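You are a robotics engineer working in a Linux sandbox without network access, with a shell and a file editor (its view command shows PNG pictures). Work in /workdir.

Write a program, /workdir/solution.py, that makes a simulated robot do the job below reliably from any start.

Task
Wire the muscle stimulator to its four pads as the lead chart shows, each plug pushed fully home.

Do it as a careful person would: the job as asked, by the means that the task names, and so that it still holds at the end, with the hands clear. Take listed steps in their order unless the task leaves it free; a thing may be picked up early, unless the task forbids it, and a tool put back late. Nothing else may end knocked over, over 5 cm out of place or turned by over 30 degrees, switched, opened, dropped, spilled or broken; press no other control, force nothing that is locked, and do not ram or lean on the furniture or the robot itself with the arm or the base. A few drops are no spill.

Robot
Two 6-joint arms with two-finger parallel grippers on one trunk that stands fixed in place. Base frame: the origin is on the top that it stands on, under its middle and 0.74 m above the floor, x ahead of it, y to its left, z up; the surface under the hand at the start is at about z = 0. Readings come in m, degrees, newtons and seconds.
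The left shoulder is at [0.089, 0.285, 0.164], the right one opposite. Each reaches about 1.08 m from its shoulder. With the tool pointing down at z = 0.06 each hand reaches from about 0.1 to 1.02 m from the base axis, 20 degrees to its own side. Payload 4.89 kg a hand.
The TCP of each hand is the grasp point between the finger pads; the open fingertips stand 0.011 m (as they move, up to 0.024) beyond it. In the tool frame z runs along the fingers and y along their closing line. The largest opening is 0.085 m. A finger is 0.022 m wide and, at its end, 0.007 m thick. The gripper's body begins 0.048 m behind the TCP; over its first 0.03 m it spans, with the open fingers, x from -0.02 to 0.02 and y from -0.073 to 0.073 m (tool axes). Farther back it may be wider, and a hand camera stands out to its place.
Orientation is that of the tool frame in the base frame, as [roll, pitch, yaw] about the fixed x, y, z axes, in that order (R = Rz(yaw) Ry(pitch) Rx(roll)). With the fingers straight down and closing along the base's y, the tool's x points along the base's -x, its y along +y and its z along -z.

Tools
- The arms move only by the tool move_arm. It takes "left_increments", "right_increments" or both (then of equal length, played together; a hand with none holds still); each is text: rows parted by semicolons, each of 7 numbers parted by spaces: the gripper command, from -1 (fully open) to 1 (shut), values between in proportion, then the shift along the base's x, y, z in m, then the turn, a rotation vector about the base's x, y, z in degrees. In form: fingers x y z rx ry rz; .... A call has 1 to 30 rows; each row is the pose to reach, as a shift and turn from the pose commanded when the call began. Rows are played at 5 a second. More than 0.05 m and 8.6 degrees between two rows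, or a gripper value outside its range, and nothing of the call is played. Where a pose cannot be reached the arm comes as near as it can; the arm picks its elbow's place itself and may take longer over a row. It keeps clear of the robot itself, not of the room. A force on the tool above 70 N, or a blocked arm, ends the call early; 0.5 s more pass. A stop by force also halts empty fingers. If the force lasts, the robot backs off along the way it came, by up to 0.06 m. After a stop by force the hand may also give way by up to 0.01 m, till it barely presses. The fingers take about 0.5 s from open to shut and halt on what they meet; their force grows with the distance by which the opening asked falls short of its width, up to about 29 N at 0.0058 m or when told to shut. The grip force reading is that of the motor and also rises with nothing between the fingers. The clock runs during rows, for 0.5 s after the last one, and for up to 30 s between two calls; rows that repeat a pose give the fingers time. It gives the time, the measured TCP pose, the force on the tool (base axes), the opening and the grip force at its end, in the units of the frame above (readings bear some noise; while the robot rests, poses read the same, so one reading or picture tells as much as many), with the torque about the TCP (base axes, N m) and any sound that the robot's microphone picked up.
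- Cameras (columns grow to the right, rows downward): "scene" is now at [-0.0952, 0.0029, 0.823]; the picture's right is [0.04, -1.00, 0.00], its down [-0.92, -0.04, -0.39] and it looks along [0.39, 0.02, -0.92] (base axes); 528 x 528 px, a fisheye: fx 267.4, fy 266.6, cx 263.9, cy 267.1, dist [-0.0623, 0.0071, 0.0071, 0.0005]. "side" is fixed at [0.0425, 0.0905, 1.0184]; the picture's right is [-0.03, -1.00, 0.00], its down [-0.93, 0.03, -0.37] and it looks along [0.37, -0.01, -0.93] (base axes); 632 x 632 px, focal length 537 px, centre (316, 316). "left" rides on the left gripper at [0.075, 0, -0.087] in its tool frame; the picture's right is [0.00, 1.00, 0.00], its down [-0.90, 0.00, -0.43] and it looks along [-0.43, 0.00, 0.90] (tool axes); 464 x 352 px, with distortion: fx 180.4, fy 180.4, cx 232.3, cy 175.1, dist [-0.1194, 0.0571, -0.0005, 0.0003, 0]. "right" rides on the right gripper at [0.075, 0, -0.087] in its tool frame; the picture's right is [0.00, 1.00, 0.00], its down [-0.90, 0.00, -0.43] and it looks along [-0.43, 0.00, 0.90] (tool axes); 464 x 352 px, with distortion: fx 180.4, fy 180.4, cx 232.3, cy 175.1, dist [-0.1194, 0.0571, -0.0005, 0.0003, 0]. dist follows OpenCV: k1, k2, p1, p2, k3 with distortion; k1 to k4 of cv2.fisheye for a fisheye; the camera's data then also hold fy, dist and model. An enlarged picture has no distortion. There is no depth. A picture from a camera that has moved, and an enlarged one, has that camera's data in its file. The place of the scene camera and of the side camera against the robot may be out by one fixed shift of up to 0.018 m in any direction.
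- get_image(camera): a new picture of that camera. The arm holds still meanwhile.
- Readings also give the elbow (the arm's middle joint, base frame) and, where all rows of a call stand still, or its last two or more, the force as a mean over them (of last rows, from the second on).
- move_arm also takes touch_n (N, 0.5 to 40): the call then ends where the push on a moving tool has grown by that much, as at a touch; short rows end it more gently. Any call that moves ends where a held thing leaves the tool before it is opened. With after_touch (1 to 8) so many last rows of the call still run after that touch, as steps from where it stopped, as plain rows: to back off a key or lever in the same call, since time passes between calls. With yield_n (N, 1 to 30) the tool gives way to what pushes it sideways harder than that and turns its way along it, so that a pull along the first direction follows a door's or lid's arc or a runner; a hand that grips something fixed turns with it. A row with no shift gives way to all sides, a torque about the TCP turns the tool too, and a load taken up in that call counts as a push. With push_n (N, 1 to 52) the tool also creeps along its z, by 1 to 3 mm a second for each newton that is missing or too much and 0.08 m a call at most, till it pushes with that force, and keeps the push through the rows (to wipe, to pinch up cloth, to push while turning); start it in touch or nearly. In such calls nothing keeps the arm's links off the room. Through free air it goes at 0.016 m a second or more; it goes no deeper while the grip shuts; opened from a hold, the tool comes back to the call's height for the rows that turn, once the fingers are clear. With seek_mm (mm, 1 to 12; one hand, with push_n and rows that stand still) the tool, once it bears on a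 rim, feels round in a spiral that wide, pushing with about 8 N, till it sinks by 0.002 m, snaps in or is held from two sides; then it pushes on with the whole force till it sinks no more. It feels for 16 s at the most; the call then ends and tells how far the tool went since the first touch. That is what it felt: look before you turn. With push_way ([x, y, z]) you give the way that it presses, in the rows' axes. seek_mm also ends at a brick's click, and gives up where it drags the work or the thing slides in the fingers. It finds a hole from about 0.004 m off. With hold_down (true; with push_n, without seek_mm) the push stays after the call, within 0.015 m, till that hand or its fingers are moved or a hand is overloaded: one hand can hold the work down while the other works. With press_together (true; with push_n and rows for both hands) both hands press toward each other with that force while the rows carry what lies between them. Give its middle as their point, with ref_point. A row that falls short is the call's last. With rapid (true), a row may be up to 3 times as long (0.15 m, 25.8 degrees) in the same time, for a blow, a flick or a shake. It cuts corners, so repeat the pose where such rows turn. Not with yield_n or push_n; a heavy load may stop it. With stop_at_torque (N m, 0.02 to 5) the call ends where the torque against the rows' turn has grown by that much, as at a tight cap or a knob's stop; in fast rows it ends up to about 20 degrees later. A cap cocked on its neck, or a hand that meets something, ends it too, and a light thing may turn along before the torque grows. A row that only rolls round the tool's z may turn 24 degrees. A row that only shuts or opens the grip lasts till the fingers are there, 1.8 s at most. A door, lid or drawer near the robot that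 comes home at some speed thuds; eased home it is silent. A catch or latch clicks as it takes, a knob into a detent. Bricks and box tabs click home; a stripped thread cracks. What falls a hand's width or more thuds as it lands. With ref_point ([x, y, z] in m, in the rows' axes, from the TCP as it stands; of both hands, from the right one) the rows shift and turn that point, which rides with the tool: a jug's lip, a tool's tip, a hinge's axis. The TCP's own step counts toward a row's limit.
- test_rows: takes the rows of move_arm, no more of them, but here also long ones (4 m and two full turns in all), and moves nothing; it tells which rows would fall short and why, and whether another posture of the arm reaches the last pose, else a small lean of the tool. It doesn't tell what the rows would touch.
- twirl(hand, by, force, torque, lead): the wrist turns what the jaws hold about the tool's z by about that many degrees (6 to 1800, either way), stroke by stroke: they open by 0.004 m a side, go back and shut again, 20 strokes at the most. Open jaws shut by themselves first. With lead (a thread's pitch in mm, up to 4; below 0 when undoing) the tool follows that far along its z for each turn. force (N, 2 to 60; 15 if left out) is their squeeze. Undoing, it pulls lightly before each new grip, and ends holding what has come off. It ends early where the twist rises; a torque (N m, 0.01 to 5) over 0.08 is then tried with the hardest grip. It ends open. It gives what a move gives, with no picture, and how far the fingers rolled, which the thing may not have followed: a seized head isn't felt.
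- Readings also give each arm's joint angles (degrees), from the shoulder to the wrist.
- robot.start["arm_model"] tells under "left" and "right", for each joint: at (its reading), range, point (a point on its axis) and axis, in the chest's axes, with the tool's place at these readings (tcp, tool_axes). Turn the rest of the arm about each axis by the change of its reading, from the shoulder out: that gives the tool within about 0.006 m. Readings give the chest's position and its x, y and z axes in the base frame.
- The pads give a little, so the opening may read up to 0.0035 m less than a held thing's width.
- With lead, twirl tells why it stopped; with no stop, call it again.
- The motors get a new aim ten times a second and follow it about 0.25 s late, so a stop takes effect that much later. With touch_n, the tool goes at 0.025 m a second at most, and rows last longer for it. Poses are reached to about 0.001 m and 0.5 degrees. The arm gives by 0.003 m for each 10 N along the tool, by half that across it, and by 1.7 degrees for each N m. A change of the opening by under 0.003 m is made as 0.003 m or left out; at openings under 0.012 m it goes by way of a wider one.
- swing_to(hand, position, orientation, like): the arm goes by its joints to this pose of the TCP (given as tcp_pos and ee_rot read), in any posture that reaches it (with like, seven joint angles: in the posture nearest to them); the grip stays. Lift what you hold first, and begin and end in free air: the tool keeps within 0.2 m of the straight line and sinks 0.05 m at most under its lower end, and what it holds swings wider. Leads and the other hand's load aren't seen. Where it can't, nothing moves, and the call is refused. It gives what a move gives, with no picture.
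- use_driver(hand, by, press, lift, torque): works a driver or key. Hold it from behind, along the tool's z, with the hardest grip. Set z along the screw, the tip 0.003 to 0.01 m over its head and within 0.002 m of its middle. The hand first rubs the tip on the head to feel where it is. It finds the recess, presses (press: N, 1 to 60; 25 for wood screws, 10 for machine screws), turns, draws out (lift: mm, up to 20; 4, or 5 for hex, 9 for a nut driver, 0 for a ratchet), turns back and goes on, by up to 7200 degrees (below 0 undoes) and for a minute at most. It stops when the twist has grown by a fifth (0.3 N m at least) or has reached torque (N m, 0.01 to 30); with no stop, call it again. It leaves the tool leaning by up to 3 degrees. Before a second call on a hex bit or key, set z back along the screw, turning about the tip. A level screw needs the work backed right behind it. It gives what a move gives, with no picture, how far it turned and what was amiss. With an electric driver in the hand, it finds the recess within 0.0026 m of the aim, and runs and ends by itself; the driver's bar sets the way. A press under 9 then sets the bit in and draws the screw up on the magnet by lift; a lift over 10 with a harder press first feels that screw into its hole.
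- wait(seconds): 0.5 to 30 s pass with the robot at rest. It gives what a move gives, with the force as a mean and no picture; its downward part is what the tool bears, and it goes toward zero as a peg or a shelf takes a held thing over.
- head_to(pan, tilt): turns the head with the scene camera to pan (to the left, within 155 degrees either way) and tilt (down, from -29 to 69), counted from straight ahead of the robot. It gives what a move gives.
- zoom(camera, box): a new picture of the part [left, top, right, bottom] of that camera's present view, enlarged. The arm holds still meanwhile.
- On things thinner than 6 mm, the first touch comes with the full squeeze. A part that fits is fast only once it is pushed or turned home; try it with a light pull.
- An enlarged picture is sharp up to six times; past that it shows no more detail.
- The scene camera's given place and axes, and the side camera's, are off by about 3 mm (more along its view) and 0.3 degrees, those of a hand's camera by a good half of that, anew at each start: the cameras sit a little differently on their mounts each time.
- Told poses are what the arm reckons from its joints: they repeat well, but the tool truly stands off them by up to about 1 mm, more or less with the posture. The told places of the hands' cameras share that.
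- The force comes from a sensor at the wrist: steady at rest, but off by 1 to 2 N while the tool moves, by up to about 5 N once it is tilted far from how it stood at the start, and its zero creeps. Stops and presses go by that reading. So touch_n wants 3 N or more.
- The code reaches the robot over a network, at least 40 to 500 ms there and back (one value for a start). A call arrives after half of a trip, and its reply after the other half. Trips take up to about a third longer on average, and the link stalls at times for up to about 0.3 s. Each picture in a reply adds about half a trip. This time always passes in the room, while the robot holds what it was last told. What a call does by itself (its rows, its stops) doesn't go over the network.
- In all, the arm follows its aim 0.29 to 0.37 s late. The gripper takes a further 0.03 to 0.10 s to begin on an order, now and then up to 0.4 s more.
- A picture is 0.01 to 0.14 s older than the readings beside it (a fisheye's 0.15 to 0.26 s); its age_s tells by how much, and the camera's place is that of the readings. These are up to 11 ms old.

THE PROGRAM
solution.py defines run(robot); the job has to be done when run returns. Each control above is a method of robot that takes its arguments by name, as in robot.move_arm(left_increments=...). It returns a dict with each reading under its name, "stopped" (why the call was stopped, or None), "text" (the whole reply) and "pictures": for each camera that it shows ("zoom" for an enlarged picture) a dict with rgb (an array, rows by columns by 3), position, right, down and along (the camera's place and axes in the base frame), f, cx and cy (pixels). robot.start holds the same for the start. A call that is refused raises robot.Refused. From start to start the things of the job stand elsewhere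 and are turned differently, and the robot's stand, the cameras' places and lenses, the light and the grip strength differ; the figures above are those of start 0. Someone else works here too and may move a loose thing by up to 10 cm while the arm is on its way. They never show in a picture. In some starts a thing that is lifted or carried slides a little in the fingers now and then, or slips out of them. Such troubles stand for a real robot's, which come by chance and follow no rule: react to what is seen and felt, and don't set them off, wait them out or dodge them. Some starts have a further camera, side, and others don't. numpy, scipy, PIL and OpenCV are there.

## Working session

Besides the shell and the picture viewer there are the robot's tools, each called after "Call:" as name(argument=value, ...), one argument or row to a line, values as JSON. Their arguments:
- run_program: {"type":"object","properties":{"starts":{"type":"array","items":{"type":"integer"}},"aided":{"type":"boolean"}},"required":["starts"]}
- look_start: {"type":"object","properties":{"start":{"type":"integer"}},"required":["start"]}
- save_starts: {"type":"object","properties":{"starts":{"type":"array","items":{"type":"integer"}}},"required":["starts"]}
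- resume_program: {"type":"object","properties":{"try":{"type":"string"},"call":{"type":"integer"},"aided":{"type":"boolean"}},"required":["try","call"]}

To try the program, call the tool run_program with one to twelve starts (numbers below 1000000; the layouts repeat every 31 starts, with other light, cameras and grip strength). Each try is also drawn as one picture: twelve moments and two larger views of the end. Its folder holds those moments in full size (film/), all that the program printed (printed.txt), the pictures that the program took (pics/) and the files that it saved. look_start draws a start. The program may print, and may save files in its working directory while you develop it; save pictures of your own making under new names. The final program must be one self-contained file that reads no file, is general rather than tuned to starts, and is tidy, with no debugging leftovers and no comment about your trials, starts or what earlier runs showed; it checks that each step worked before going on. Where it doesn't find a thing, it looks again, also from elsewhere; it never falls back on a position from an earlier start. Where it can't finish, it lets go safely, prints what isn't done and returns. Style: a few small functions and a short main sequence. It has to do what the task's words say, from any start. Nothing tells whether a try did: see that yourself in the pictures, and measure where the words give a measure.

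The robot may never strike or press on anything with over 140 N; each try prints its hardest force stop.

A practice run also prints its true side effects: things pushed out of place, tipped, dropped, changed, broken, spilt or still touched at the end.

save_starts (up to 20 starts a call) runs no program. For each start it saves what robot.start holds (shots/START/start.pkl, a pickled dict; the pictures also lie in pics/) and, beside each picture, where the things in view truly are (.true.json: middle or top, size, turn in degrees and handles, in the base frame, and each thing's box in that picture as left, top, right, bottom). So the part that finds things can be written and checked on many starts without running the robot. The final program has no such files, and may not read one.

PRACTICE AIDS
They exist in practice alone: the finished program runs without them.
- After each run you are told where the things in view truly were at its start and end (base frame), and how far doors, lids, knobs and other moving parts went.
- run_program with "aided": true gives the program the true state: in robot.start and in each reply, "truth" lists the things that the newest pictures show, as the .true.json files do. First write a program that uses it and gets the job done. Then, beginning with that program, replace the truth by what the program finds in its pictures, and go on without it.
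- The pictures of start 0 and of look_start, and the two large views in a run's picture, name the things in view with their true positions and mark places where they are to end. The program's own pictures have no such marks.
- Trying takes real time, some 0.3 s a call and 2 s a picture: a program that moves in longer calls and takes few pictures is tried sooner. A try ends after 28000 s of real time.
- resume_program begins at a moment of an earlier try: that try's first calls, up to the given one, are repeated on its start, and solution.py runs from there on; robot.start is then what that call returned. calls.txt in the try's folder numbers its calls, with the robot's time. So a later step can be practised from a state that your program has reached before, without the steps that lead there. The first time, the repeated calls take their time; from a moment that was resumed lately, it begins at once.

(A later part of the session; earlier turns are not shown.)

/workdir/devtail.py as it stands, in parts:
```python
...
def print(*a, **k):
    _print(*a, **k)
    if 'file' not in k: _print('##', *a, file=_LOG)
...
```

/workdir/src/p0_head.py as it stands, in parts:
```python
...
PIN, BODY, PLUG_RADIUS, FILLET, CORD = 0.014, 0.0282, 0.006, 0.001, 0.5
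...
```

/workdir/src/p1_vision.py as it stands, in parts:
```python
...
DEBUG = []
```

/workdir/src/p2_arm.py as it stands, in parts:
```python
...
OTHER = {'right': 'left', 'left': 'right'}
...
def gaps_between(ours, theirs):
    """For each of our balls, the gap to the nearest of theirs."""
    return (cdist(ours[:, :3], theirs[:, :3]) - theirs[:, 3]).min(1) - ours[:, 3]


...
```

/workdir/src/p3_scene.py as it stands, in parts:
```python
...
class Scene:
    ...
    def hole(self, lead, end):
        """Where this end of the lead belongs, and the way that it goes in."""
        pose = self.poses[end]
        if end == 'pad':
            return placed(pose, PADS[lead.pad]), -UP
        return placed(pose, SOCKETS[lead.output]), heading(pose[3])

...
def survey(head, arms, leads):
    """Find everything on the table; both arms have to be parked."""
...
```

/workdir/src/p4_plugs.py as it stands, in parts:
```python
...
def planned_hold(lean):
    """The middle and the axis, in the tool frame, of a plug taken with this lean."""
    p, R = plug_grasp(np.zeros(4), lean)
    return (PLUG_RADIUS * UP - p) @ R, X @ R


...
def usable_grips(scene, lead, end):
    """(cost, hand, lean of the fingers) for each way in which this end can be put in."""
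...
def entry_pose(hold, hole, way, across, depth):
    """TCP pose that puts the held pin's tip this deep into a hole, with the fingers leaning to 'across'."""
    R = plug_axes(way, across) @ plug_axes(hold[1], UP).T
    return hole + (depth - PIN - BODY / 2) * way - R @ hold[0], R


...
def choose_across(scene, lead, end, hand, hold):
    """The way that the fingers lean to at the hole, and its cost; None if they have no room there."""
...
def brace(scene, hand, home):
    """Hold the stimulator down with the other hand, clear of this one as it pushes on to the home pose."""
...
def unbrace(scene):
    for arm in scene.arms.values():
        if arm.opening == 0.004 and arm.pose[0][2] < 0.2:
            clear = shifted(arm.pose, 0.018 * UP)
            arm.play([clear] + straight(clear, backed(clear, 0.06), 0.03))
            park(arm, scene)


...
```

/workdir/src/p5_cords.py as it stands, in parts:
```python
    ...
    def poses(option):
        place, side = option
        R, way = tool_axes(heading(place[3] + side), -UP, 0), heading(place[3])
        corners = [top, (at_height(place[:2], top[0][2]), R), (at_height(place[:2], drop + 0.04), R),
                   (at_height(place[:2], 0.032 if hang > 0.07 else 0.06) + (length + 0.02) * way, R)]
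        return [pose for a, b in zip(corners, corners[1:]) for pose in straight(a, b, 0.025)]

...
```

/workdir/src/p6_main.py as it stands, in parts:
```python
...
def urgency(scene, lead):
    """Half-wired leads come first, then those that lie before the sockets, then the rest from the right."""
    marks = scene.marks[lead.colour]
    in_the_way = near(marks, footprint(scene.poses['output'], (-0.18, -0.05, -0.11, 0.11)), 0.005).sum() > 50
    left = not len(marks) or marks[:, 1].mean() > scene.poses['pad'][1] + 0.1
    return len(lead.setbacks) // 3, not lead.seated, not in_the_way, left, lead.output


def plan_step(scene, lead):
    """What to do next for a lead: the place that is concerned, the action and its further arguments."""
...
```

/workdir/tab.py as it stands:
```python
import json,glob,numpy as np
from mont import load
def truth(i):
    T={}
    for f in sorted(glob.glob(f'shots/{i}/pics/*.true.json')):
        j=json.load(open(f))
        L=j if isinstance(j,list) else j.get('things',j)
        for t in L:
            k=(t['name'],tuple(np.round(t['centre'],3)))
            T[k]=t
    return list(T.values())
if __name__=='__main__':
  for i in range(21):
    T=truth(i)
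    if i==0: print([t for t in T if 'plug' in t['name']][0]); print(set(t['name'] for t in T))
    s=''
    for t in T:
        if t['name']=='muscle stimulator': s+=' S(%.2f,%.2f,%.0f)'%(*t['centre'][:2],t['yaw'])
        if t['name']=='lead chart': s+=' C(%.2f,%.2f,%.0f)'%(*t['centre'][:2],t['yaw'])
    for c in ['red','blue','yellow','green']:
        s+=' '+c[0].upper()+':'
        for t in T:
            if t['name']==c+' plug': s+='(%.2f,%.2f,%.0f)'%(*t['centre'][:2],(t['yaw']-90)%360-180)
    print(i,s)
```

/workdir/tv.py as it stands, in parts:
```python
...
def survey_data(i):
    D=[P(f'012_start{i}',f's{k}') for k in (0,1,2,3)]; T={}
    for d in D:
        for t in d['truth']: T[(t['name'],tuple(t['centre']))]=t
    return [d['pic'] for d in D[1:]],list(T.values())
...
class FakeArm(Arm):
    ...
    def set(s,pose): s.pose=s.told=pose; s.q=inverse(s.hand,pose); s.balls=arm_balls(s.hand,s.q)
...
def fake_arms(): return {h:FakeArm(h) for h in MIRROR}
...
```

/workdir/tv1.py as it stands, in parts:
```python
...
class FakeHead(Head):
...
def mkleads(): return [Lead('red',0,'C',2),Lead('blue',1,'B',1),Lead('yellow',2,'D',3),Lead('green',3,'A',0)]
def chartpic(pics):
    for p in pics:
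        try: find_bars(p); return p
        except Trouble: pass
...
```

```bash
cd /workdir && cat src/p1_vision.py
```

```text
# ---------------------------------------------------------------- pictures

def project(pic, points):
    """Pixels of base-frame points; the slight distortion of a hand camera is left out."""
    p = np.asarray(points) - pic['position']
    ray = np.stack([p @ pic['right'], p @ pic['down']], -1) / np.maximum(p @ pic['along'], 1e-4)[..., None]
    if pic.get('model') == 'fisheye':
        r = np.linalg.norm(ray, axis=-1, keepdims=True) + 1e-9
        ray *= np.arctan(r) * np.polyval([*pic['dist'][::-1], 1], np.arctan(r) ** 2) / r
    return ray * pic['f'] + [pic['cx'], pic['cy']]


def sample(image, pixels):
    return cv2.remap(np.float32(image), np.float32(pixels), None, cv2.INTER_LINEAR, borderMode=cv2.BORDER_REPLICATE)


def log_colours(pic):
    """The picture in logarithms, with its exposure and colour cast taken out."""
    rgb = np.float32(pic['rgb'])
    white = np.median(rgb[rgb.sum(-1) >= np.median(rgb.sum(-1))], 0)
    return np.log((rgb / (white + 1) + 0.08) / 1.08)


def top_view(pics, points):
    """The colours that the pictures show at a grid of points; neutral where none shows them."""
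    total, weights = 0, 1e-6
    for pic in pics:
        pixels = project(pic, points)
        margin = np.minimum(pixels, np.array(pic['rgb'].shape[1::-1]) - 1 - pixels).min(-1, keepdims=True)
        weight = np.clip(margin / 25, 0, 1) * (pic['f'] / 500) ** 4
        total, weights = total + weight * sample(log_colours(pic), pixels), weights + weight
    return np.float32(total / weights)


def tint(log, colour):
    """About 1 where the picture has this lead's colour, 0 where it is grey or of another colour."""
    red, green, blue = np.moveaxis(log, -1, 0)
    chroma = (red - green + 1.155j * (blue - (red + green) / 2)) * np.exp(-1j * np.radians(HUES[colour]))
    return np.float32(np.maximum(chroma.real - 2.5 * np.maximum(abs(chroma.imag) - 0.15 * chroma.real, 0), 0)
                      / CHROMA[colour])


def disc(diameter, step):
    return cv2.getStructuringElement(cv2.MORPH_ELLIPSE, (int(diameter / step) | 1,) * 2)


def contrast(log, step):
    """Local contrast, limited so that print under glare counts as much as any."""
    grey = cv2.GaussianBlur(log[..., 0], (0, 0), 0.001 / step)
    return np.tanh((grey - cv2.GaussianBlur(grey, (0, 0), 0.004 / step)) / 0.04)


def balanced(*zones):
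    """A template from (zone, weight) pairs: the weighted sum of the image's means over the zones."""
    return sum(weight * zone / zone.sum() for zone, weight in zones)


def plug_template(u, v):
    half = BODY / 2
    return balanced((inside(u, v, (-half, half, -0.005, 0.005)), 0.8),
                    (inside(u, v, (-half - 0.016, -half, -0.002, 0.002)), 0.2),
                    (inside(u, abs(v), (-half, half, 0.007, 0.011)), -0.5),
                    (inside(u, abs(v), (-half - 0.01, -half - 0.001, 0.0045, 0.008)), -0.25),
                    (inside(u, v, (half + 0.001, half + 0.009, -0.006, 0.006)), -0.5))


def cord_template(u, v):
    return balanced((inside(u, v, (-0.01, 0.01, -0.0014, 0.0014)), 1),
                    (inside(u, abs(v), (-0.012, 0.012, 0.004, 0.009)), -2.5))


def board_template(u, v):
    r = np.hypot(abs(u) - PADS[0, 0], abs(v) - PADS[0, 1]) - DISC_RADIUS
    return balanced(((r > 0) & (r < 0.006), 0.5), ((r < 0) & (r > -0.006), -0.5))


def case_template(u, v):
    def rim(box, near, far):
        grow = np.array([-1, 1, -1, 1])
        return inside(u, v, box + far * grow) & ~inside(u, v, box + near * grow)
    return sum(balanced((rim(box, -0.004, 0), weight), (rim(box, 0, 0.004), -weight))
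               for box, weight in ((CASE, 0.15), (LABEL, -0.2), (DISPLAY, 0.15)))


def match(image, step, template, reach, yaws):
    """For each pixel, the best score of the template over these turns, and that turn."""
    offsets = grid([-round(reach / step) * step] * 2, [round(reach / step) * step] * 2, step)
    scores = np.array([cv2.filter2D(np.float32(image), -1, np.float32(template(
        *np.moveaxis(offsets @ turn(UP, yaw)[:2, :2], -1, 0))), borderType=cv2.BORDER_CONSTANT) for yaw in yaws])
    return scores.max(0), np.asarray(yaws)[scores.argmax(0)]


def peaks(score, yaw, xy, least, apart):
    """Poses (x, y, 0, yaw) at the score's peaks, the best first."""
    score, found = score.copy(), []
    while score.max() > least:
        best = np.unravel_index(score.argmax(), score.shape)
        found.append(np.array([*xy[best], 0, yaw[best]]))
        score[np.linalg.norm(xy - xy[best], axis=-1) < apart] = 0
    return found


def find_flat(pics, end, low, high, yaws, least):
    """Pose of the thing that takes this end of the leads, within a rectangle, or None."""
    template, z = (board_template, BOARD_TOP) if end == 'pad' else (case_template, CASE_TOP)
    step = 0.002
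    xy = grid(np.subtract(low, 0.1), np.add(high, 0.1), step)
    score, yaw = match(contrast(top_view(pics, at_height(xy, z)), step), step, template, 0.11, yaws)
    DEBUG.append((end, round(score.max(), 2)))
    return next(iter(peaks(score, yaw, xy, least, 9)), None)


def lead_mask(log, colour, step):
    """Soft mask of a colour, cut at half of its local strength so that shade and blur do not matter."""
    strength = cv2.morphologyEx(tint(log, colour), cv2.MORPH_CLOSE, disc(0.003, step))
    nearby = np.maximum(cv2.dilate(strength, disc(0.009, step)), 0.45)
    mask = np.clip((strength / nearby - 0.35) / 0.3, 0, 1)
    bulky = cv2.morphologyEx(np.uint8(strength > 0.25), cv2.MORPH_OPEN, disc(0.032, step))
    return mask * (1 - cv2.dilate(bulky, disc(0.012, step)))


def find_plugs(mask, xy, step, yaws):
    """Poses of the plugs that lie in a mask: the middle of the body, and the way the pin points."""
    thick = cv2.morphologyEx(mask, cv2.MORPH_OPEN, disc(0.007, step))
    score, yaw = match((mask + thick) / 2, step, plug_template, 0.033, yaws)
    return peaks(score * (score == cv2.dilate(score, disc(0.02, step))), yaw, xy, 0.6, 0.01)


def find_cord(mask, xy, step, yaws, apart):
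    """Poses along a cord, wherever it runs with none of its own colour close by."""
    score, yaw = match(mask, step, cord_template, 0.016, yaws)
    return peaks(score, yaw, xy, 0.4, apart)


# ---------------------------------------------------------------- reading

def read_letters(patches):
    """The letters A to D, one in each of four grey patches."""
    models = [np.float32([list(row) for row in rows.split()]) for rows in GLYPHS.values()]
    likeness = np.zeros((4, 4))
    for row, patch in zip(likeness, patches):
        parts, _ = ndimage.label(patch < np.mean(np.percentile(patch, [8, 92])))
        sizes = np.bincount(parts.ravel(), minlength=2)[1:]
        if sizes.max():
            letter = parts == sizes.argmax() + 1
            letter = cv2.resize(np.float32(letter[ndimage.find_objects(np.uint8(letter))[0]]), (5, 7),
                                interpolation=cv2.INTER_AREA)
            row[:] = [1 - abs(letter - model).mean() for model in models]
    rows, order = linear_sum_assignment(-likeness)
    DEBUG.append(likeness.round(2))
    if np.sort(likeness[rows, order])[1] < 0.7:
        raise Trouble('the letters are not legible')
    return [list(GLYPHS)[k] for k in order]


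def find_bars(pic):
    """The chart's coloured bars from the top down, each as (colour, left end, right end) in pixels."""
    log, choices = log_colours(pic), []
    for colour in HUES:
        parts, _ = ndimage.label(tint(log, colour) > 0.4)
        choices.append([])
        for part in np.flatnonzero(np.bincount(parts.ravel())[1:] > 100) + 1:
            pixels = np.argwhere(parts == part)[:, ::-1]
            middle = pixels.mean(0)
            _, spread, (way, _) = np.linalg.svd(pixels - middle, full_matrices=False)
            if spread[1] < 0.12 * spread[0] and abs(way[0]) > 0.6:
                along = (pixels - middle) @ way * np.sign(way[0])
                choices[-1].append((colour, *(middle + way * np.sign(way[0]) * t for t in (along.min(), along.max()))))
    for bars in product(*choices):
        left, right = np.array([bar[1:] for bar in bars]).swapaxes(0, 1)
        length = np.linalg.norm(right - left, axis=1).mean()
        if np.ptp(right - left, axis=0).max() < 0.25 * length and np.ptp(left, axis=0).max() < 0.8 * length:
            return sorted(bars, key=lambda bar: bar[2][1])
    raise Trouble('the lead chart is not in view')


def chart_sheet(bars):
    """The map from (share of a bar's length, line) on the chart to pixels."""
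    ends = [(side, row) for row in range(4) for side in (0, 1)]
    return cv2.findHomography(np.float32(ends), np.float32([end for bar in bars for end in bar[1:]]))[0]


def read_chart(pic):
    """(colour, pad letter) for the outputs 1 to 4."""
    bars = find_bars(pic)
    sheet = chart_sheet(bars)
    spots = np.stack(np.meshgrid(np.linspace(1.03, 1.21, 36), np.linspace(-0.5, 0.5, 48)), -1)
    grey = log_colours(pic).max(-1)
    letters = read_letters([sample(grey, cv2.perspectiveTransform(spots + [0, row], sheet)) for row in range(4)])
    return [(bar[0], letter) for bar, letter in zip(bars, letters)]


def read_pads(pic, board):
    """The letter beside each of the board's pads."""
    spots = -grid((-0.02, -0.013), (0.02, 0.013), 0.0005)
    return read_letters([top_view([pic], placed(board, at_height(spots + [u, 2.03 * v], BOARD_TOP))).max(-1)
                         for u, v, _ in PADS])


# ---------------------------------------------------------------- fitting outlines

def fit_edges(pic, image, outline, guess, spread, reaches, least):
    """Adjust the parameters of an outline till it lies on the image's edges; also gives the share that does.

    outline(p) gives points on the edges, and for each a step toward the side where the image is higher.
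    """
    p, image = np.array(guess, float), cv2.GaussianBlur(np.float32(image), (0, 0), 0.8)
    for reach in reaches:
        points, uphill = outline(p)
        pixels = project(pic, points)
        along = project(pic, points + 1e-4 * uphill[:, 1]) - pixels
        normal = unit(along[:, ::-1] * [1, -1])
        normal *= np.sign(((project(pic, points + 1e-4 * uphill[:, 0]) - pixels) * normal).sum(1))[:, None]
        offsets = np.arange(-reach - 1, reach + 1.1, 0.25)
        profile = sample(image, pixels[:, None] + offsets[:, None] * normal[:, None])
        slope, offsets = (profile[:, 8:] - profile[:, :-8]) / 2, offsets[4:-4]
        steep = slope.max(1, keepdims=True)
        weight = np.maximum(slope - 0.6 * steep, 0) * (abs(offsets - offsets[slope.argmax(1), None]) < 3) + 1e-12
        edge = (weight * offsets).sum(1) / weight.sum(1)
        shown = ((pixels > 3) & (pixels < np.array(image.shape[::-1]) - 4)).all(1)
        used = shown & (steep[:, 0] > least) & (abs(edge) < reach - 0.5)

        def misses(q):
            return (((project(pic, outline(q)[0]) - pixels) * normal).sum(1) - edge)[used] / max(reach / 6, 0.5)

        def costs(q):
            miss = misses(q)
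            return np.r_[np.sign(miss) * np.sqrt(np.log1p(miss ** 2)), (q - guess) / spread]
        p = least_squares(costs, p, x_scale=spread, xtol=1e-4, ftol=1e-4).x
    return p, (abs(misses(p)) < 2).sum() / max(shown.sum(), 40)


def ring(middle, radius, count):
    """A level circle's points, with the outward and the running direction at each."""
    out = np.array([heading(a) for a in np.linspace(0, 360, count, endpoint=False)])
    return middle + radius * out, np.stack([out, np.cross(UP, out)], 1)


def frame_edges(box, z, sign):
    """A level rectangle's points, with the outward (or inward) and the running direction at each."""
    corners = np.array([[box[0], box[2], z], [box[1], box[2], z], [box[1], box[3], z], [box[0], box[3], z]])
    sides = [(np.linspace(a, b, 24)[2:-2], unit(b - a)) for a, b in zip(corners, np.roll(corners, -1, 0))]
    return (np.vstack([points for points, _ in sides]),
            np.vstack([np.tile([sign * np.cross(way, UP), way], (20, 1, 1)) for _, way in sides]))


def joined(parts):
    return tuple(np.concatenate(part) for part in zip(*parts))


def flat_edges(end, eye):
    """The sharp edges of the board or the stimulator seen from a point, all in its own frame."""
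    if end == 'output':
        return joined([frame_edges(LABEL, CASE_TOP, 1), frame_edges(DISPLAY, CASE_TOP, -1)])
    points, steps = joined([ring([*pad[:2], DISC_TOP], DISC_RADIUS, 40) for pad in PADS])
    points[((eye - points) * steps[:, 0]).sum(1) > 0, 2] = BOARD_TOP
    return joined([(points, steps)] + [ring(pad, HOLE_RADIUS, 16) for pad in PADS])


def fit_flat(pic, end, pose):
    """Exact pose (x, y, z, yaw, roll, pitch) of the board or the stimulator in a picture."""
    points, steps = flat_edges(end, (pic['position'] - pose[:3]) @ turn(UP, pose[3]))
    fitted, share = fit_edges(pic, np.exp(log_colours(pic)[..., 0]), lambda p: (placed(p, points), steps @ tilted(p).T),
                              np.r_[pose[:4], 0, 0], np.array([0.01, 0.01, 0.003, 5, 0.3, 0.3]), (12, 6, 3, 3), 0.01)
    DEBUG.append(('flat', round(share, 2), fitted))
    if share < 0.3:
        raise Trouble(f'the {THINGS[end]} is not where it should be')
    return fitted


def plug_axes(axis, toward):
    """Columns: the way of the pin, the side, and the way across that lies nearest to the given one."""
    side = unit(np.cross(toward, axis))
    return np.c_[axis, side, np.cross(axis, side)]


def plug_edges(eye, middle, axis, swell):
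    """The outline of a plug seen from a point: the sides of its body and its sleeve, and the body's rims."""
    _, side, facing = plug_axes(axis, eye - middle).T
    profile = np.vstack([np.linspace((BODY / 2 - 0.001, PLUG_RADIUS), (0.002 - BODY / 2, PLUG_RADIUS), 16),
                         np.linspace((-BODY / 2, SLEEVE_RADII[0]), (-BODY / 2 - SLEEVE, SLEEVE_RADII[1]), 12)[5:-1]])
    along, radius, parts = profile[:, :1], profile[:, 1:], []
    grazing = radius / ((eye - middle) @ facing)
    for hand in (side, -side):
        out = grazing * facing + np.sqrt(1 - grazing ** 2) * hand
        parts.append((middle + along * axis + (radius + swell) * out, [[-normal, axis] for normal in out]))
        for way, fillet, angles in ((axis, 0, range(26, 66, 3)), (-axis, FILLET, range(52, 74, 2))):
            half = -facing if (eye - middle) @ way > BODY / 2 else facing
            cos, sin = np.cos(np.radians(angles))[:, None], np.sin(np.radians(angles))[:, None]
            core = middle + (BODY / 2 - fillet) * way + (PLUG_RADIUS - fillet) * (cos * half + sin * hand)
            normal = unit(np.cross(cos * hand - sin * half, eye - core))
            normal *= np.sign(normal @ way)[:, None]
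            parts.append((core + (fillet + swell) * normal, np.stack([-normal, cos * hand - sin * half], 1)))
    return joined(parts)


def chroma(pic, colour):
    """How much of this colour the picture has, in a measure that blur leaves edges in place in."""
    red, green, blue = np.moveaxis(np.exp(log_colours(pic)), -1, 0)
    amount = ((red - green + 1.155j * (blue - (red + green) / 2)) * np.exp(-1j * np.radians(HUES[colour]))).real
    return amount / np.percentile(amount, 98)


def fit_plug(pic, colour, middle, axis, spread):
    """Exact middle and axis of a plug; spread is how far it may be off: along, aside, in depth, pitch and heading."""
    axes = plug_axes(axis, pic['position'] - middle)

    def pose(p):
        return middle + axes @ p[:3], turn(axes[:, 1:] @ p[3:5], 1) @ axis
    fitted, share = fit_edges(pic, chroma(pic, colour), lambda p: plug_edges(pic['position'], *pose(p), p[5]),
                              np.zeros(6), np.r_[spread, 0.0001], (24, 10, 4, 3), 0.02)
    DEBUG.append(('plug', round(float(share), 2), fitted * [1e3, 1e3, 1e3, 1, 1, 1e3]))
    if share < 0.35:
        raise Trouble(f'the {colour} plug is not where it should be')
    return pose(fitted)


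def seat_gap(pic, colour, hole, way):
    """How far the plug in a hole stands out from home, or None if no plug of this colour is seen there."""
    _, side, facing = plug_axes(way, pic['position'] - hole).T
    step, flank = 0.00025, 0.0046
    out = np.arange(-0.03, 0.07, step)
    lines = hole - out[:, None] * way + np.array([[-flank], [flank]])[..., None] * side
    flanks = np.clip(sample(tint(log_colours(pic), colour), project(pic, lines)), 0, 0.6).mean(0) / 0.6
    slant = abs((pic['position'] - hole) @ way / ((pic['position'] - hole) @ facing))
    half, gaps = BODY / 2 + slant * np.sqrt(PLUG_RADIUS ** 2 - flank ** 2), np.arange(-0.003, PIN, step)
    beyond = abs(out - BODY / 2 - gaps[:, None]) - half
    scores = np.array([flanks @ balanced((row < 0, 0.5), (abs(row + 0.002) < 0.002, 0.5), (abs(row - 0.002) < 0.002, -1))
                       for row in beyond])
    DEBUG.append(('seat', colour, round(float(scores.max()), 2), round(float(gaps[scores.argmax()] * 1e3), 1)))
    return gaps[scores.argmax()] if scores.max() > 0.25 else None


def finger_middle(pic, pose, opening):
    """Where along the tool's y the picture shows the middle between the two pads."""
    step, reach = 0.00005, 0.005
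    y, z = np.meshgrid(np.arange(-1, 1 + 1e-6, step / (opening / 2 + 0.009 + reach)) * (opening / 2 + 0.009 + reach),
                       np.linspace(-0.008, 0.018, 27))
    faces = sample(log_colours(pic).mean(-1), project(pic, pose[0] + np.dstack([0 * y + PAD_HALF, y, z]) @ pose[1].T))
    edges = np.sqrt(abs(ndimage.gaussian_filter1d(faces.mean(0), 3, order=1)))
    edges -= ndimage.gaussian_filter1d(edges, 20)
    shifts = np.arange(-round(reach / step), round(reach / step) + 1)
    pad = np.arange(round((opening / 2 - 0.0003) / step), round((opening / 2 + 0.0085) / step))
    middles = len(edges) // 2 + shifts[:, None]
    return shifts[(edges[middles + pad] * edges[middles - pad]).sum(1).argmax()] * step


DEBUG = []
```

```bash
cd /workdir && cat tv.py sw.py sw2.py plan.py; python tab.py
```

```text
import pickle,time,glob
exec(''.join(open(f).read() for f in sorted(glob.glob('src/p[0-8]*.py'))))
np.set_printoptions(precision=1,suppress=True,linewidth=200)
def P(run,n): return pickle.load(open(f'runs/{run}/{n}.pkl','rb'))
def survey_data(i):
    D=[P(f'012_start{i}',f's{k}') for k in (0,1,2,3)]; T={}
    for d in D:
        for t in d['truth']: T[(t['name'],tuple(t['centre']))]=t
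    return [d['pic'] for d in D[1:]],list(T.values())
def show(ims,cols,name='v/m.png'):
    ims=[np.uint8(np.clip(i,0,255)) for i in ims]; ims=[np.dstack([i]*3) if i.ndim==2 else i for i in ims]
    H=max(i.shape[0] for i in ims);W=max(i.shape[1] for i in ims)
    ims=[cv2.copyMakeBorder(i,0,H-i.shape[0]+2,0,W-i.shape[1]+2,0) for i in ims]
    while len(ims)%cols: ims.append(ims[0]*0)
    cv2.imwrite(name,np.vstack([np.hstack(ims[i:i+cols]) for i in range(0,len(ims),cols)])[...,::-1])
def vis(V): return np.exp(V)*150-12
def Z(run,n): return P(run,f'z{n:03d}')
def scene_of(run,n,seated={}):
    from tv1 import FakeHead,mkleads
    leads=mkleads()
    for l in leads: l.seated={e:None for e in seated.get(l.colour,())}; l.gaps={e:0 for e in l.seated}
    chart=[z for z in (Z(run,k) for k in range(1,6)) if z['who'].startswith('look<look_at_chart')][-1]['pic']
    pics=[Z(run,n+k)['pic'] for k in range(3)]
    return survey(FakeHead(pics,chart),fake_arms(),leads),pics
def gaps(scene,hand,pose):
    q=inverse(hand,pose)
    if q is None: return None
    (_, links, base), tool = forward(hand, q), hand_balls(pose); balls = np.vstack([tool, links])
    g=[scene.wall - 0.005 - (balls[:, 1] + balls[:, 3]).max(), np.subtract(*np.vstack([tool[~FINGER_BALLS], links])[:, 2:].T).min() + 0.01]
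    for tree, top in scene.obstacles: g.append((np.hypot(tree.query(balls[:, :2])[0], np.maximum(balls[:, 2] - top, 0)) - balls[:, 3]).min())
    for ours, theirs, kept in ((balls[:len(tool) + 6], base, 0.036), (tool, links[-9:], 0.03),(tool, links[8:14], 0.03), (balls, scene.arms[OTHER[hand]].balls, 0.028),(balls,POST_BALLS,0)):
        g.append((cdist(ours[:, :3], theirs[:, :3]) - ours[:, 3:] - theirs[:, 3]).min() - kept)
    return np.round(q).astype(int).tolist(),np.round(np.array(g)*1e3).astype(int).tolist()
def tcp(z,h='right'): return np.array(z['read'][h+'_tcp_pos']),Rotation.from_euler('xyz',z['read'][h+'_ee_rot'],degrees=True).as_matrix()

class FakeArm(Arm):
    def __init__(s,hand): s.hand=hand; s.taken_at=None; s.opening=GAPE; s.force=np.zeros(3); s.rows=0; s.set(forward(hand,PARK)[0])
    def set(s,pose): s.pose=s.told=pose; s.q=inverse(s.hand,pose); s.balls=arm_balls(s.hand,s.q)
    def play(s,poses,**o):
        s.rows+=len(poses); s.set(poses[-1]); s.force=np.array([0,0,o.get('push_n',0.)]); return True
def fake_arms(): return {h:FakeArm(h) for h in MIRROR}
check_seats=lambda *a: None
from tv1 import *
def synth(x,y,yaw,bx=0.27):
    sc=Scene(np.array([-0.095,0,0.82]),fake_arms(),mkleads(),{'pad':np.array([bx,y-0.24,0,0.]),'output':np.array([x,y,0,yaw])},y+0.42)
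    sc.clutter=footprint(np.array([x+0.19,y-0.19,0,0.]),(-0.064,0.1,-0.15,0.15))[::4,:2]; sc.map_obstacles(); return sc
def hold_of(lean):
    R=tool_axes(X,-UP,lean); back=0.006 if lean>0 else 0.012
    drop=PLUG_RADIUS-0.0004-PAD_HALF*abs(np.sin(np.radians(lean)))
    return np.array([0,0,FINGERTIP-drop])+back*(X@R), X@R
def allballs(hand,pose):
    q=inverse(hand,pose); return np.vstack([hand_balls(pose),*forward(hand,q)[1:]])
def braces(sc,hand):
    case=sc.poses['output']; out=[]
    for v,side,lean,yaw in product((-0.07,0,0.07),range(-120,121,30),(15,35,55),(-90,0,90,180)):
        spot=placed(case,[0.03,v,CASE_TOP+0.015]); R=turn(heading(side+90),lean)@tool_axes(heading(yaw),-UP,0); pose=(spot-FINGERTIP*R[:,2],R)
        if clearance(sc,hand,pose)>0 and stretch(hand,pose)<0.97: out.append(((v,side,lean,yaw),allballs(hand,pose)))
    return out
if __name__=='__main__':
  for y in (0.2,0.35,0.4,0.45,0.5,0.55):
    for x in (0.30,0.34,0.38):
        sc=synth(x,y,0.); line=f'{x} {y} '
        for hand in ('right','left'):
            B=braces(sc,OTHER[hand]); BB=np.array([b for _,b in B]); line+=f' | {hand[0]} '
            for l in sc.leads[::3]:
                h,w=sc.hole(l,'output'); best=(-99,0,0,None)
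                for lean,roll in product((7,-5,-12),range(-50,51,10)):
                    pose=entry_pose(hold_of(lean),h,w,turn(w,roll)@-UP,0.008); g=clearance(sc,hand,pose)
                    if g<-0.008 or stretch(hand,pose)>0.98 or not len(B): continue
                    b=allballs(hand,pose); d=(cdist(BB.reshape(-1,4)[:,:3],b[:,:3])-BB.reshape(-1,4)[:,3:]-b[:,3]).reshape(len(B),-1).min(1)-0.028
                    s=min(d.max(),0.03,g+0.03)-abs(lean-7)/5000-abs(roll)/20000
                    if s*1e3>best[0]: best=(s*1e3,lean,roll,B[d.argmax()][0][:3])
                line+=f'{best[0]:4.0f} {best[1]:3d} {best[2]:3d} {str(best[3]).replace(" ",""):16s}'
        print(line)
from sw import *
full=len(sys.argv)>1
for y in (0.2,0.35,0.4,0.45,0.5,0.55):
  for x in (0.30,0.34,0.38):
    t0=time.time(); line=f'{x} {y} '
    for k in range(4):
        sc=synth(x,y,0.); l=sc.leads[k]
        for o in sc.leads:
            if o is not l and (full or o.output<k): o.seated={'pad':0,'output':0}
        l.seated={'pad':0}; sc.map_obstacles()
        try:
            g=sorted(usable_grips(sc,l,'output')); c,hand,lean=g[0]; hold=planned_hold(lean); ac=choose_across(sc,l,'output',hand,hold)[0]; h,w=sc.hole(l,'output')
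            o=f"{hand[0]}{lean}/{np.degrees(np.arcsin(ac[1])):.0f} ({sum(a[1]=='right' for a in g)}{sum(a[1]=='left' for a in g)})"
            sc.arms[hand].set(entry_pose(hold,h,w,ac,-0.012)); brace(sc,hand,entry_pose(hold,h,w,ac,PIN)); A=sc.arms[OTHER[hand]]; o+=f' g{(gaps_between(A.balls,sc.arms[hand].balls).min())*1e3:.0f} r{A.rows}'; unbrace(sc)
        except Trouble as t: o=str(t)[-22:]
        line+='| '+o.ljust(24)
    print(line,f'{time.time()-t0:.0f}s',flush=True)
from tv1 import *
for i in map(int,sys.argv[1:]):
    pics,T=survey_data(i); ch=chartpic(pics)
    if ch is None: continue
    sc=survey(FakeHead(pics,ch),fake_arms(),mkleads()); print('start',i,sc.poses['pad'][[0,1,3]].round(2).tolist(),sc.poses['output'][[0,1,3]].round(2).tolist(),'order',[l.colour[0] for l in sorted(sc.leads,key=lambda l:urgency(sc,l))])
    for l in sc.leads:
        t0=time.time(); sc.arms=fake_arms(); o=''
        try:
            DEBUG.clear(); pl,act,args=plan_step(sc,l); o+=act.__name__+' '
            if act is move_lead: o+=f'{args[0]} hang {DEBUG[0][4]:.2f} land {DEBUG[1][1][0][[0,1,3]].round(2).tolist()}'
            else: o+=f'lean {args[1]}'
        except Trouble as t: o+=str(t)
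        o=o.ljust(60)+f'{time.time()-t0:.1f}s '; t0=time.time()
        try:
            leans=usable_leans(sc,l,'output'); hold=planned_hold(leans[0]); ac=choose_across(sc,l,'output',hold); h,w=sc.hole(l,'output')
            sc.arms['right'].set(entry_pose(hold,h,w,ac,-0.012)); o+=f'out leans {leans} roll {np.degrees(np.arccos(-ac[2])):.0f} '
            brace(sc,l); L=sc.arms['left']; o+=f'brace z {L.pose[1][:,2].round(1)} q {L.q.round().astype(int).tolist()} gap {clearance(sc,"left",L.pose)*1e3:.0f} rows {L.rows}'
            unbrace(sc)
        except Trouble as t: o+=str(t)
        print('  ',l.colour[:3],o,f'{time.time()-t0:.1f}s')
{'name': 'red plug', 'centre': [0.204, -0.156, 0.006], 'size': [0.012, 0.012, 0.052], 'yaw': -102.0, 'tilt': 90, 'foot_top_z': [-0.001, 0.013], 'box': [442, 414, 450, 442]}
{'green lead', 'red lead', 'blue plug', 'red plug', 'yellow plug', 'leaflet', 'muscle stimulator', 'lead chart', 'blue lead', 'yellow lead', 'green plug'}
0  C(0.58,-0.09,-85) S(0.37,0.20,-82) R:(0.20,-0.16,-12)(0.19,-0.20,-6) B:(0.23,-0.24,39)(0.24,-0.30,20) Y:(0.17,0.35,11)(0.18,0.31,11) G:(0.29,0.41,20)(0.31,0.37,17)
1  C(0.55,0.21,-82) S(0.37,0.42,-80) R:(0.29,0.00,11)(0.30,-0.04,11) B:(0.14,-0.08,6)(0.14,-0.12,6) Y:(0.11,0.61,30)(0.13,0.57,30) G:(0.24,0.59,-12)(0.23,0.55,-12)
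2  S(0.35,0.49,-92) C(0.53,0.22,-88) R:(0.11,0.15,40)(0.14,0.11,39) B:(0.24,0.04,0)(0.24,-0.00,0) Y:(0.29,0.78,-11)(0.28,0.73,-11) G:(0.17,0.66,-6)(0.17,0.62,-6)
3  C(0.62,0.04,-86) S(0.38,0.20,-96) R:(0.20,-0.19,-32)(0.18,-0.23,-32) B:(0.33,-0.29,0)(0.33,-0.34,0) Y:(0.23,0.53,21)(0.25,0.49,21) G:(0.14,0.24,37)
4  C(0.59,0.17,-94) S(0.37,0.42,-80) R:(0.31,0.11,15)(0.32,0.06,15) B:(0.12,0.01,-6)(0.12,-0.04,-6) Y:(0.12,0.64,-32)(0.10,0.60,-32) G:(0.25,0.51,-21)(0.23,0.46,-21)
5  C(0.50,0.28,-108) R:(0.28,0.00,-23)(0.26,-0.04,-23) B:(0.17,-0.10,-25)(0.15,-0.14,-25) Y:(0.16,0.69,-9)(0.16,0.64,-9) G:(0.33,0.58,12)(0.34,0.54,12)
6  C(0.49,0.31,-83) R:(0.10,0.13,-32)(0.07,0.10,-39) B:(0.16,0.01,-9)(0.16,-0.04,-17) Y:(0.31,0.84,10)(0.32,0.79,10) G:(0.19,0.66,-16)(0.17,0.62,-16)
7  C(0.57,0.09,-89) R:(0.36,0.01,17)(0.37,-0.03,17) B:(0.17,-0.05,-31)(0.14,-0.09,-31) Y:(0.17,0.57,-21)(0.15,0.53,-21) G:(0.31,0.57,17)(0.32,0.53,17)
8  C(0.61,0.18,-84) R:(0.14,0.09,-20)(0.13,0.05,-20) B:(0.37,-0.12,-19)(0.36,-0.16,-19) Y:(0.31,0.68,-16)(0.30,0.64,-15) G:(0.18,0.57,17)(0.19,0.53,18)
9  C(0.62,-0.05,-88) S(0.35,0.22,-85) R:(0.22,-0.19,18)(0.24,-0.23,18) B:(0.36,-0.32,35)(0.39,-0.36,35) Y:(0.33,0.54,8)(0.34,0.49,8) G:(0.17,0.34,7)(0.17,0.29,7)
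10  C(0.58,0.02,-72) S(0.37,0.19,-96) R:(0.35,-0.20,4)(0.36,-0.25,4) B:(0.31,-0.28,6)(0.32,-0.33,6) Y:(0.28,0.49,-29)(0.26,0.45,-29) G:(0.12,0.30,3)(0.12,0.25,3)
11  C(0.57,0.19,-85) S(0.34,0.39,-89) R:(0.18,-0.00,-7)(0.18,-0.05,-7) B:(0.35,-0.10,-16)(0.34,-0.14,-16) Y:(0.33,0.71,-25)(0.31,0.67,-25) G:(0.20,0.48,-12)(0.19,0.44,-12)
12  C(0.59,0.17,-90) R:(0.18,0.05,-3)(0.18,0.00,-3) B:(0.34,-0.03,7)(0.35,-0.07,7) Y:(0.25,0.76,21)(0.27,0.71,21) G:(0.22,0.65,3)(0.23,0.60,3)
13  S(0.36,0.46,-87) C(0.61,0.29,-92) R:(0.15,0.12,-17)(0.14,0.07,-17) B:(0.21,0.06,-5)(0.20,0.01,-5) Y:(0.11,0.64,-15) G:(0.27,0.64,35)(0.30,0.60,35)
14  C(0.49,0.28,-83) S(0.33,0.44,-88) R:(0.12,0.12,32)(0.15,0.09,32) B:(0.25,-0.03,16)(0.27,-0.07,16) Y:(0.15,0.68,-23)(0.13,0.64,-23) G:(0.18,0.57,-37)(0.16,0.54,-37)
15  S(0.36,0.41,-86) C(0.60,0.26,-86) R:(0.36,0.01,-26)(0.34,-0.04,-26) B:(0.12,0.00,-20)(0.10,-0.04,-20) Y:(0.25,0.67,37)(0.28,0.64,37) G:(0.23,0.59,-1)(0.23,0.55,-1)
16  C(0.51,0.25,-102) S(0.33,0.39,-94) R:(0.15,0.02,30)(0.17,-0.02,30) B:(0.21,-0.11,-19)(0.19,-0.15,-19) Y:(0.15,0.58,31)(0.17,0.54,31) G:(0.15,0.48,31)(0.18,0.45,31)
17  C(0.61,0.26,-94) R:(0.15,0.14,-25)(0.13,0.10,-25) B:(0.27,-0.02,-26)(0.25,-0.07,-26) Y:(0.25,0.73,26)(0.27,0.69,26) G:(0.25,0.57,21)(0.26,0.53,21)
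18  C(0.59,0.20,-101) R:(0.22,0.09,17)(0.23,0.04,17) B:(0.21,-0.02,-36)(0.18,-0.05,-36) Y:(0.24,0.71,27)(0.26,0.67,27) G:(0.23,0.54,-7)(0.23,0.50,-7)
19  C(0.55,0.18,-101) S(0.31,0.35,-90) R:(0.23,-0.05,17)(0.24,-0.10,17) B:(0.08,-0.13,-5)(0.08,-0.17,-5) Y:(0.33,0.62,-14)(0.32,0.57,-14) G:(0.23,0.50,-21)(0.21,0.46,-21)
20  C(0.47,0.24,-78) R:(0.08,0.15,-18)(0.07,0.11,-18) B:(0.14,-0.02,11)(0.15,-0.07,11) Y:(0.09,0.61,14)(0.10,0.57,14) G:(0.27,0.66,4)(0.28,0.62,4)
```

```bash
cd /workdir && ls runs | tail -12; ls runs/018_start11 | head -20; cat tv1.py; cat zz.py; cat held.py seat.py
```

```text
012_start8
012_start9
013_start0
014_start0
015_start0
015_start7
016_start11
017_start0
018_start1
018_start11
019_start11
020_start11
calls.txt
film
film.png
log.txt
pics
printed.txt
solution.py
z001.pkl
z002.pkl
z003.pkl
z004.pkl
z005.pkl
z006.pkl
z007.pkl
z008.pkl
z009.pkl
z010.pkl
z011.pkl
z012.pkl
z013.pkl
from tv import *
import tv
import sys
def draw(scene,pics,z=0.004):
    step=0.002; xy=grid((0,-0.5),(0.66,1.0),step); im=np.ascontiguousarray(np.uint8(np.clip(vis(top_view(pics,at_height(xy,z)))*1.1,0,255))[::-1,::-1])
    def px(p): return (int(round((1.0-p[1])/step)),int(round((0.66-p[0])/step)))
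    for p in scene.clutter: cv2.circle(im,px(p),0,(255,0,255),-1)
    cv2.line(im,px((0,scene.wall)),px((0.66,scene.wall)),(255,0,255),1)
    for c in HUES:
        for p in scene.cords[c]: cv2.line(im,px(p[:3]-0.004*heading(p[3])),px(p[:3]+0.004*heading(p[3])),(0,0,0),1)
        for p in scene.plugs[c]: cv2.circle(im,px(p),5,(255,255,255),1); cv2.line(im,px(p),px(p[:3]+0.035*heading(p[3])),(0,255,255),1)
    for pose,box in ((scene.poses['pad'],BOARD),(scene.poses['output'],CASE)):
        cv2.polylines(im,[np.int32([px(placed(pose,[u,v,0])) for u,v in ((box[0],box[2]),(box[1],box[2]),(box[1],box[3]),(box[0],box[3]))])],True,(255,128,0),1)
    return im
class FakeHead(Head):
    def __init__(s,pics,chart=None): s.pics=list(pics); s.chart=chart; s.first_clutter=None
    def look_over(s,*a): return s.pics.pop(0)
def mkleads(): return [Lead('red',0,'C',2),Lead('blue',1,'B',1),Lead('yellow',2,'D',3),Lead('green',3,'A',0)]
def chartpic(pics):
    for p in pics:
        try: find_bars(p); return p
        except Trouble: pass
if __name__=='__main__':
    ims=[]
    for i in map(int,sys.argv[1:]):
        pics,T=survey_data(i); t0=time.time(); sc=survey(FakeHead(pics,chartpic(pics)),fake_arms(),mkleads()); ims.append(draw(sc,pics)); print(i,round(time.time()-t0,1),round(sc.wall,3),[len(sc.cords[c]) for c in HUES],[len(sc.plugs[c]) for c in HUES])
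    show(ims,2)
import sys,pickle,cv2,numpy as np
run=sys.argv[1]; cols=int(sys.argv[2]); sc=float(sys.argv[3]); ims=[]
for n in sys.argv[4:]:
    r=run
    if ':' in n: r,n=n.split(':')
    im=pickle.load(open(f'runs/{r}/z{int(n):03d}.pkl','rb'))['pic']['rgb']; im=cv2.resize(im,None,fx=sc,fy=sc,interpolation=cv2.INTER_AREA); cv2.putText(im,n,(3,14),0,0.5,(255,0,255),1); ims.append(im)
H=max(i.shape[0] for i in ims);W=max(i.shape[1] for i in ims)
ims=[cv2.copyMakeBorder(i,0,H-i.shape[0]+2,0,W-i.shape[1]+2,0) for i in ims]
while len(ims)%cols: ims.append(ims[0]*0)
cv2.imwrite('v/m.png',np.vstack([np.hstack(ims[i:i+cols]) for i in range(0,len(ims),cols)])[...,::-1])
import sys,pickle,glob,numpy as np
from scipy.spatial.transform import Rotation
run=sys.argv[1]
for f in sorted(glob.glob(f'runs/{run}/z*.pkl')):
    z=pickle.load(open(f,'rb'))
    if z['cam']!='right' or 'move_lead' in z['who'] or not z['truth']: continue
    p=np.array(z['read']['right_tcp_pos']);R=Rotation.from_euler('xyz',z['read']['right_ee_rot'],degrees=True).as_matrix()
    pl=[t for t in z['truth'] if t['name'].endswith('plug')]
    if not pl or 'sight' in z['who']: continue
    t=min(pl,key=lambda t:np.linalg.norm(np.array(t['centre'])-p))
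    print(f[-8:-4],z['who'][5:].ljust(24),t['name'][:3],'tilt',t['tilt'],t['foot_top_z'],'in tool',((np.array(t['centre'])-p)@R*1e3).round(1),'F',z['read']['right_wrist_force'],z['read']['right_width'],z['read']['right_finger_force'])
from tv import *
from tv1 import mkleads
import sys
run=sys.argv[1]; T={}
for f in sorted(glob.glob(f'runs/{run}/z*.pkl')):
    z=pickle.load(open(f,'rb'))
    T.update({t['name']:t for t in z['truth'] or []})
    if not z['who'].startswith(('look<run','look<check_seats')) or not z['truth']: continue
    pic=z['pic']
    def off(n): return np.linalg.norm(project(pic,T[n]['centre'])-[pic['rgb'].shape[1]/2,pic['rgb'].shape[0]/2]) if n in T else 1e9
    end='pad' if off('pad board')<off('muscle stimulator') else 'output'; t=T[THINGS[end]]
    true=np.array([*t['centre'][:2],0,t['yaw']+90])
    pose=find_flat([pic],end,true[:2]-0.03,true[:2]+0.03,true[3]+np.arange(-9,10,3),0.3); DEBUG.clear()
    pose=fit_flat(pic,end,pose); sc=Scene.__new__(Scene); sc.poses={end:pose}; st=Scene.__new__(Scene); st.poses={end:true}; out=[]
    for l in mkleads():
        g=seat_gap(pic,l.colour,*sc.hole(l,end)); h,w=st.hole(l,end)
        tg=[float((h-0.012*w-p['centre'])@w*1e3) for p in z['truth'] if p['name']==l.colour+' plug' and np.linalg.norm(h-0.016*w-p['centre'])<0.012]
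        out.append(f"{l.colour[0]} {DEBUG[-1][2]:.2f} {DEBUG[-1][3] if g is not None else '-'}/{round(tg[0],1) if tg else '-'}".ljust(18))
    print(f[-8:-4],end[:3],DEBUG[0][1],*out,pose[2:3]*1e3,pose[4:])
```

View /workdir/start0/pics/000_side.png

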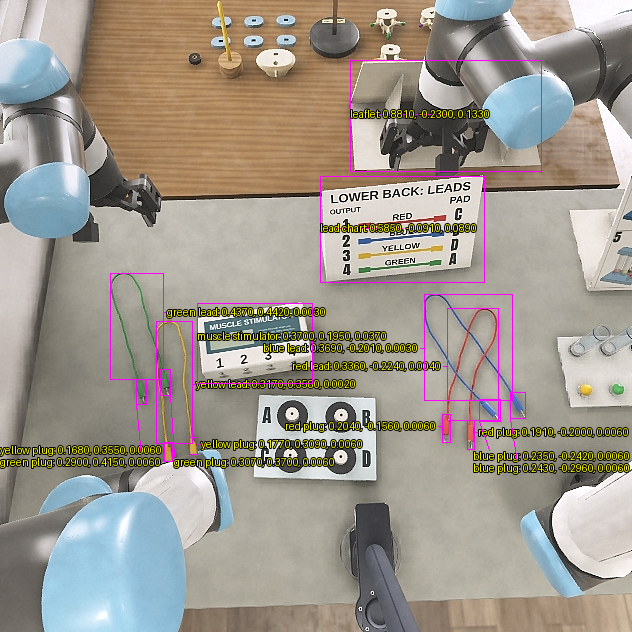

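```bash
cd /workdir && cat > plan.py <<'E'
from tv1 import *
for i in map(int,sys.argv[1:]):
    pics,T=survey_data(i); ch=chartpic(pics)
    if ch is None: continue
    sc=survey(FakeHead(pics,ch),fake_arms(),mkleads()); print('start',i,sc.poses['pad'][[0,1,3]].round(2).tolist(),sc.poses['output'][[0,1,3]].round(2).tolist(),'order',[l.colour[0] for l in sorted(sc.leads,key=lambda l:urgency(sc,l))])
    for l in sc.leads:
        t0=time.time(); sc.arms=fake_arms(); o=''
        try:
            DEBUG.clear(); pl,act,args=plan_step(sc,l); o+=act.__name__+' '
            if act is move_lead: o+=f'{args[0]} hang {DEBUG[0][4]:.2f} land {DEBUG[1][1][0][[0,1,3]].round(2).tolist()}'
            else: o+=f'{args[1]} lean {args[2]}'
        except Trouble as t: o+=str(t)
        o=o.ljust(56)+f'{time.time()-t0:.1f}s '; t0=time.time()
        try:
            g=sorted(usable_grips(sc,l,'output')); c,hand,lean=g[0]; hold=planned_hold(lean); ac=choose_across(sc,l,'output',hand,hold)[0]; h,w=sc.hole(l,'output')
            o+=f"{hand[0]}{lean}/{np.degrees(np.arcsin(ac[1])):.0f} ({sum(a[1]=='right' for a in g)}{sum(a[1]=='left' for a in g)})"
            sc.arms[hand].set(entry_pose(hold,h,w,ac,-0.012)); brace(sc,hand,entry_pose(hold,h,w,ac,PIN)); A=sc.arms[OTHER[hand]]; o+=f' g{(gaps_between(A.balls,sc.arms[hand].balls).min())*1e3:.0f} r{A.rows}'; unbrace(sc)
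        except Trouble as t: o+=str(t)
        print('  ',l.colour[:3],o,f'{time.time()-t0:.1f}s',flush=True)
E
(python plan.py 11 1 0 5 6 > /tmp/a.txt 2>&1 &) ; python plan.py 19 14 16 20 2 > /tmp/b.txt 2>&1; sleep 5; cat /tmp/a.txt /tmp/b.txt
```

```text
Traceback (most recent call last):
  File "/workdir/plan.py", line 3, in <module>
    pics,T=survey_data(i); ch=chartpic(pics)
           ~~~~~~~~~~~^^^
  File "/workdir/tv.py", line 6, in survey_data
    D=[P(f'012_start{i}',f's{k}') for k in (0,1,2,3)]; T={}
       ~^^^^^^^^^^^^^^^^^^^^^^^^^
  File "/workdir/tv.py", line 4, in P
    def P(run,n): return pickle.load(open(f'runs/{run}/{n}.pkl','rb'))
                                     ~~~~^^^^^^^^^^^^^^^^^^^^^^^^^^^^
FileNotFoundError: [Errno 2] No such file or directory: 'runs/012_start11/s0.pkl'
Traceback (most recent call last):
  File "/workdir/plan.py", line 3, in <module>
    pics,T=survey_data(i); ch=chartpic(pics)
           ~~~~~~~~~~~^^^
  File "/workdir/tv.py", line 6, in survey_data
    D=[P(f'012_start{i}',f's{k}') for k in (0,1,2,3)]; T={}
       ~^^^^^^^^^^^^^^^^^^^^^^^^^
  File "/workdir/tv.py", line 4, in P
    def P(run,n): return pickle.load(open(f'runs/{run}/{n}.pkl','rb'))
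                                     ~~~~^^^^^^^^^^^^^^^^^^^^^^^^^^^^
FileNotFoundError: [Errno 2] No such file or directory: 'runs/012_start19/s0.pkl'
```

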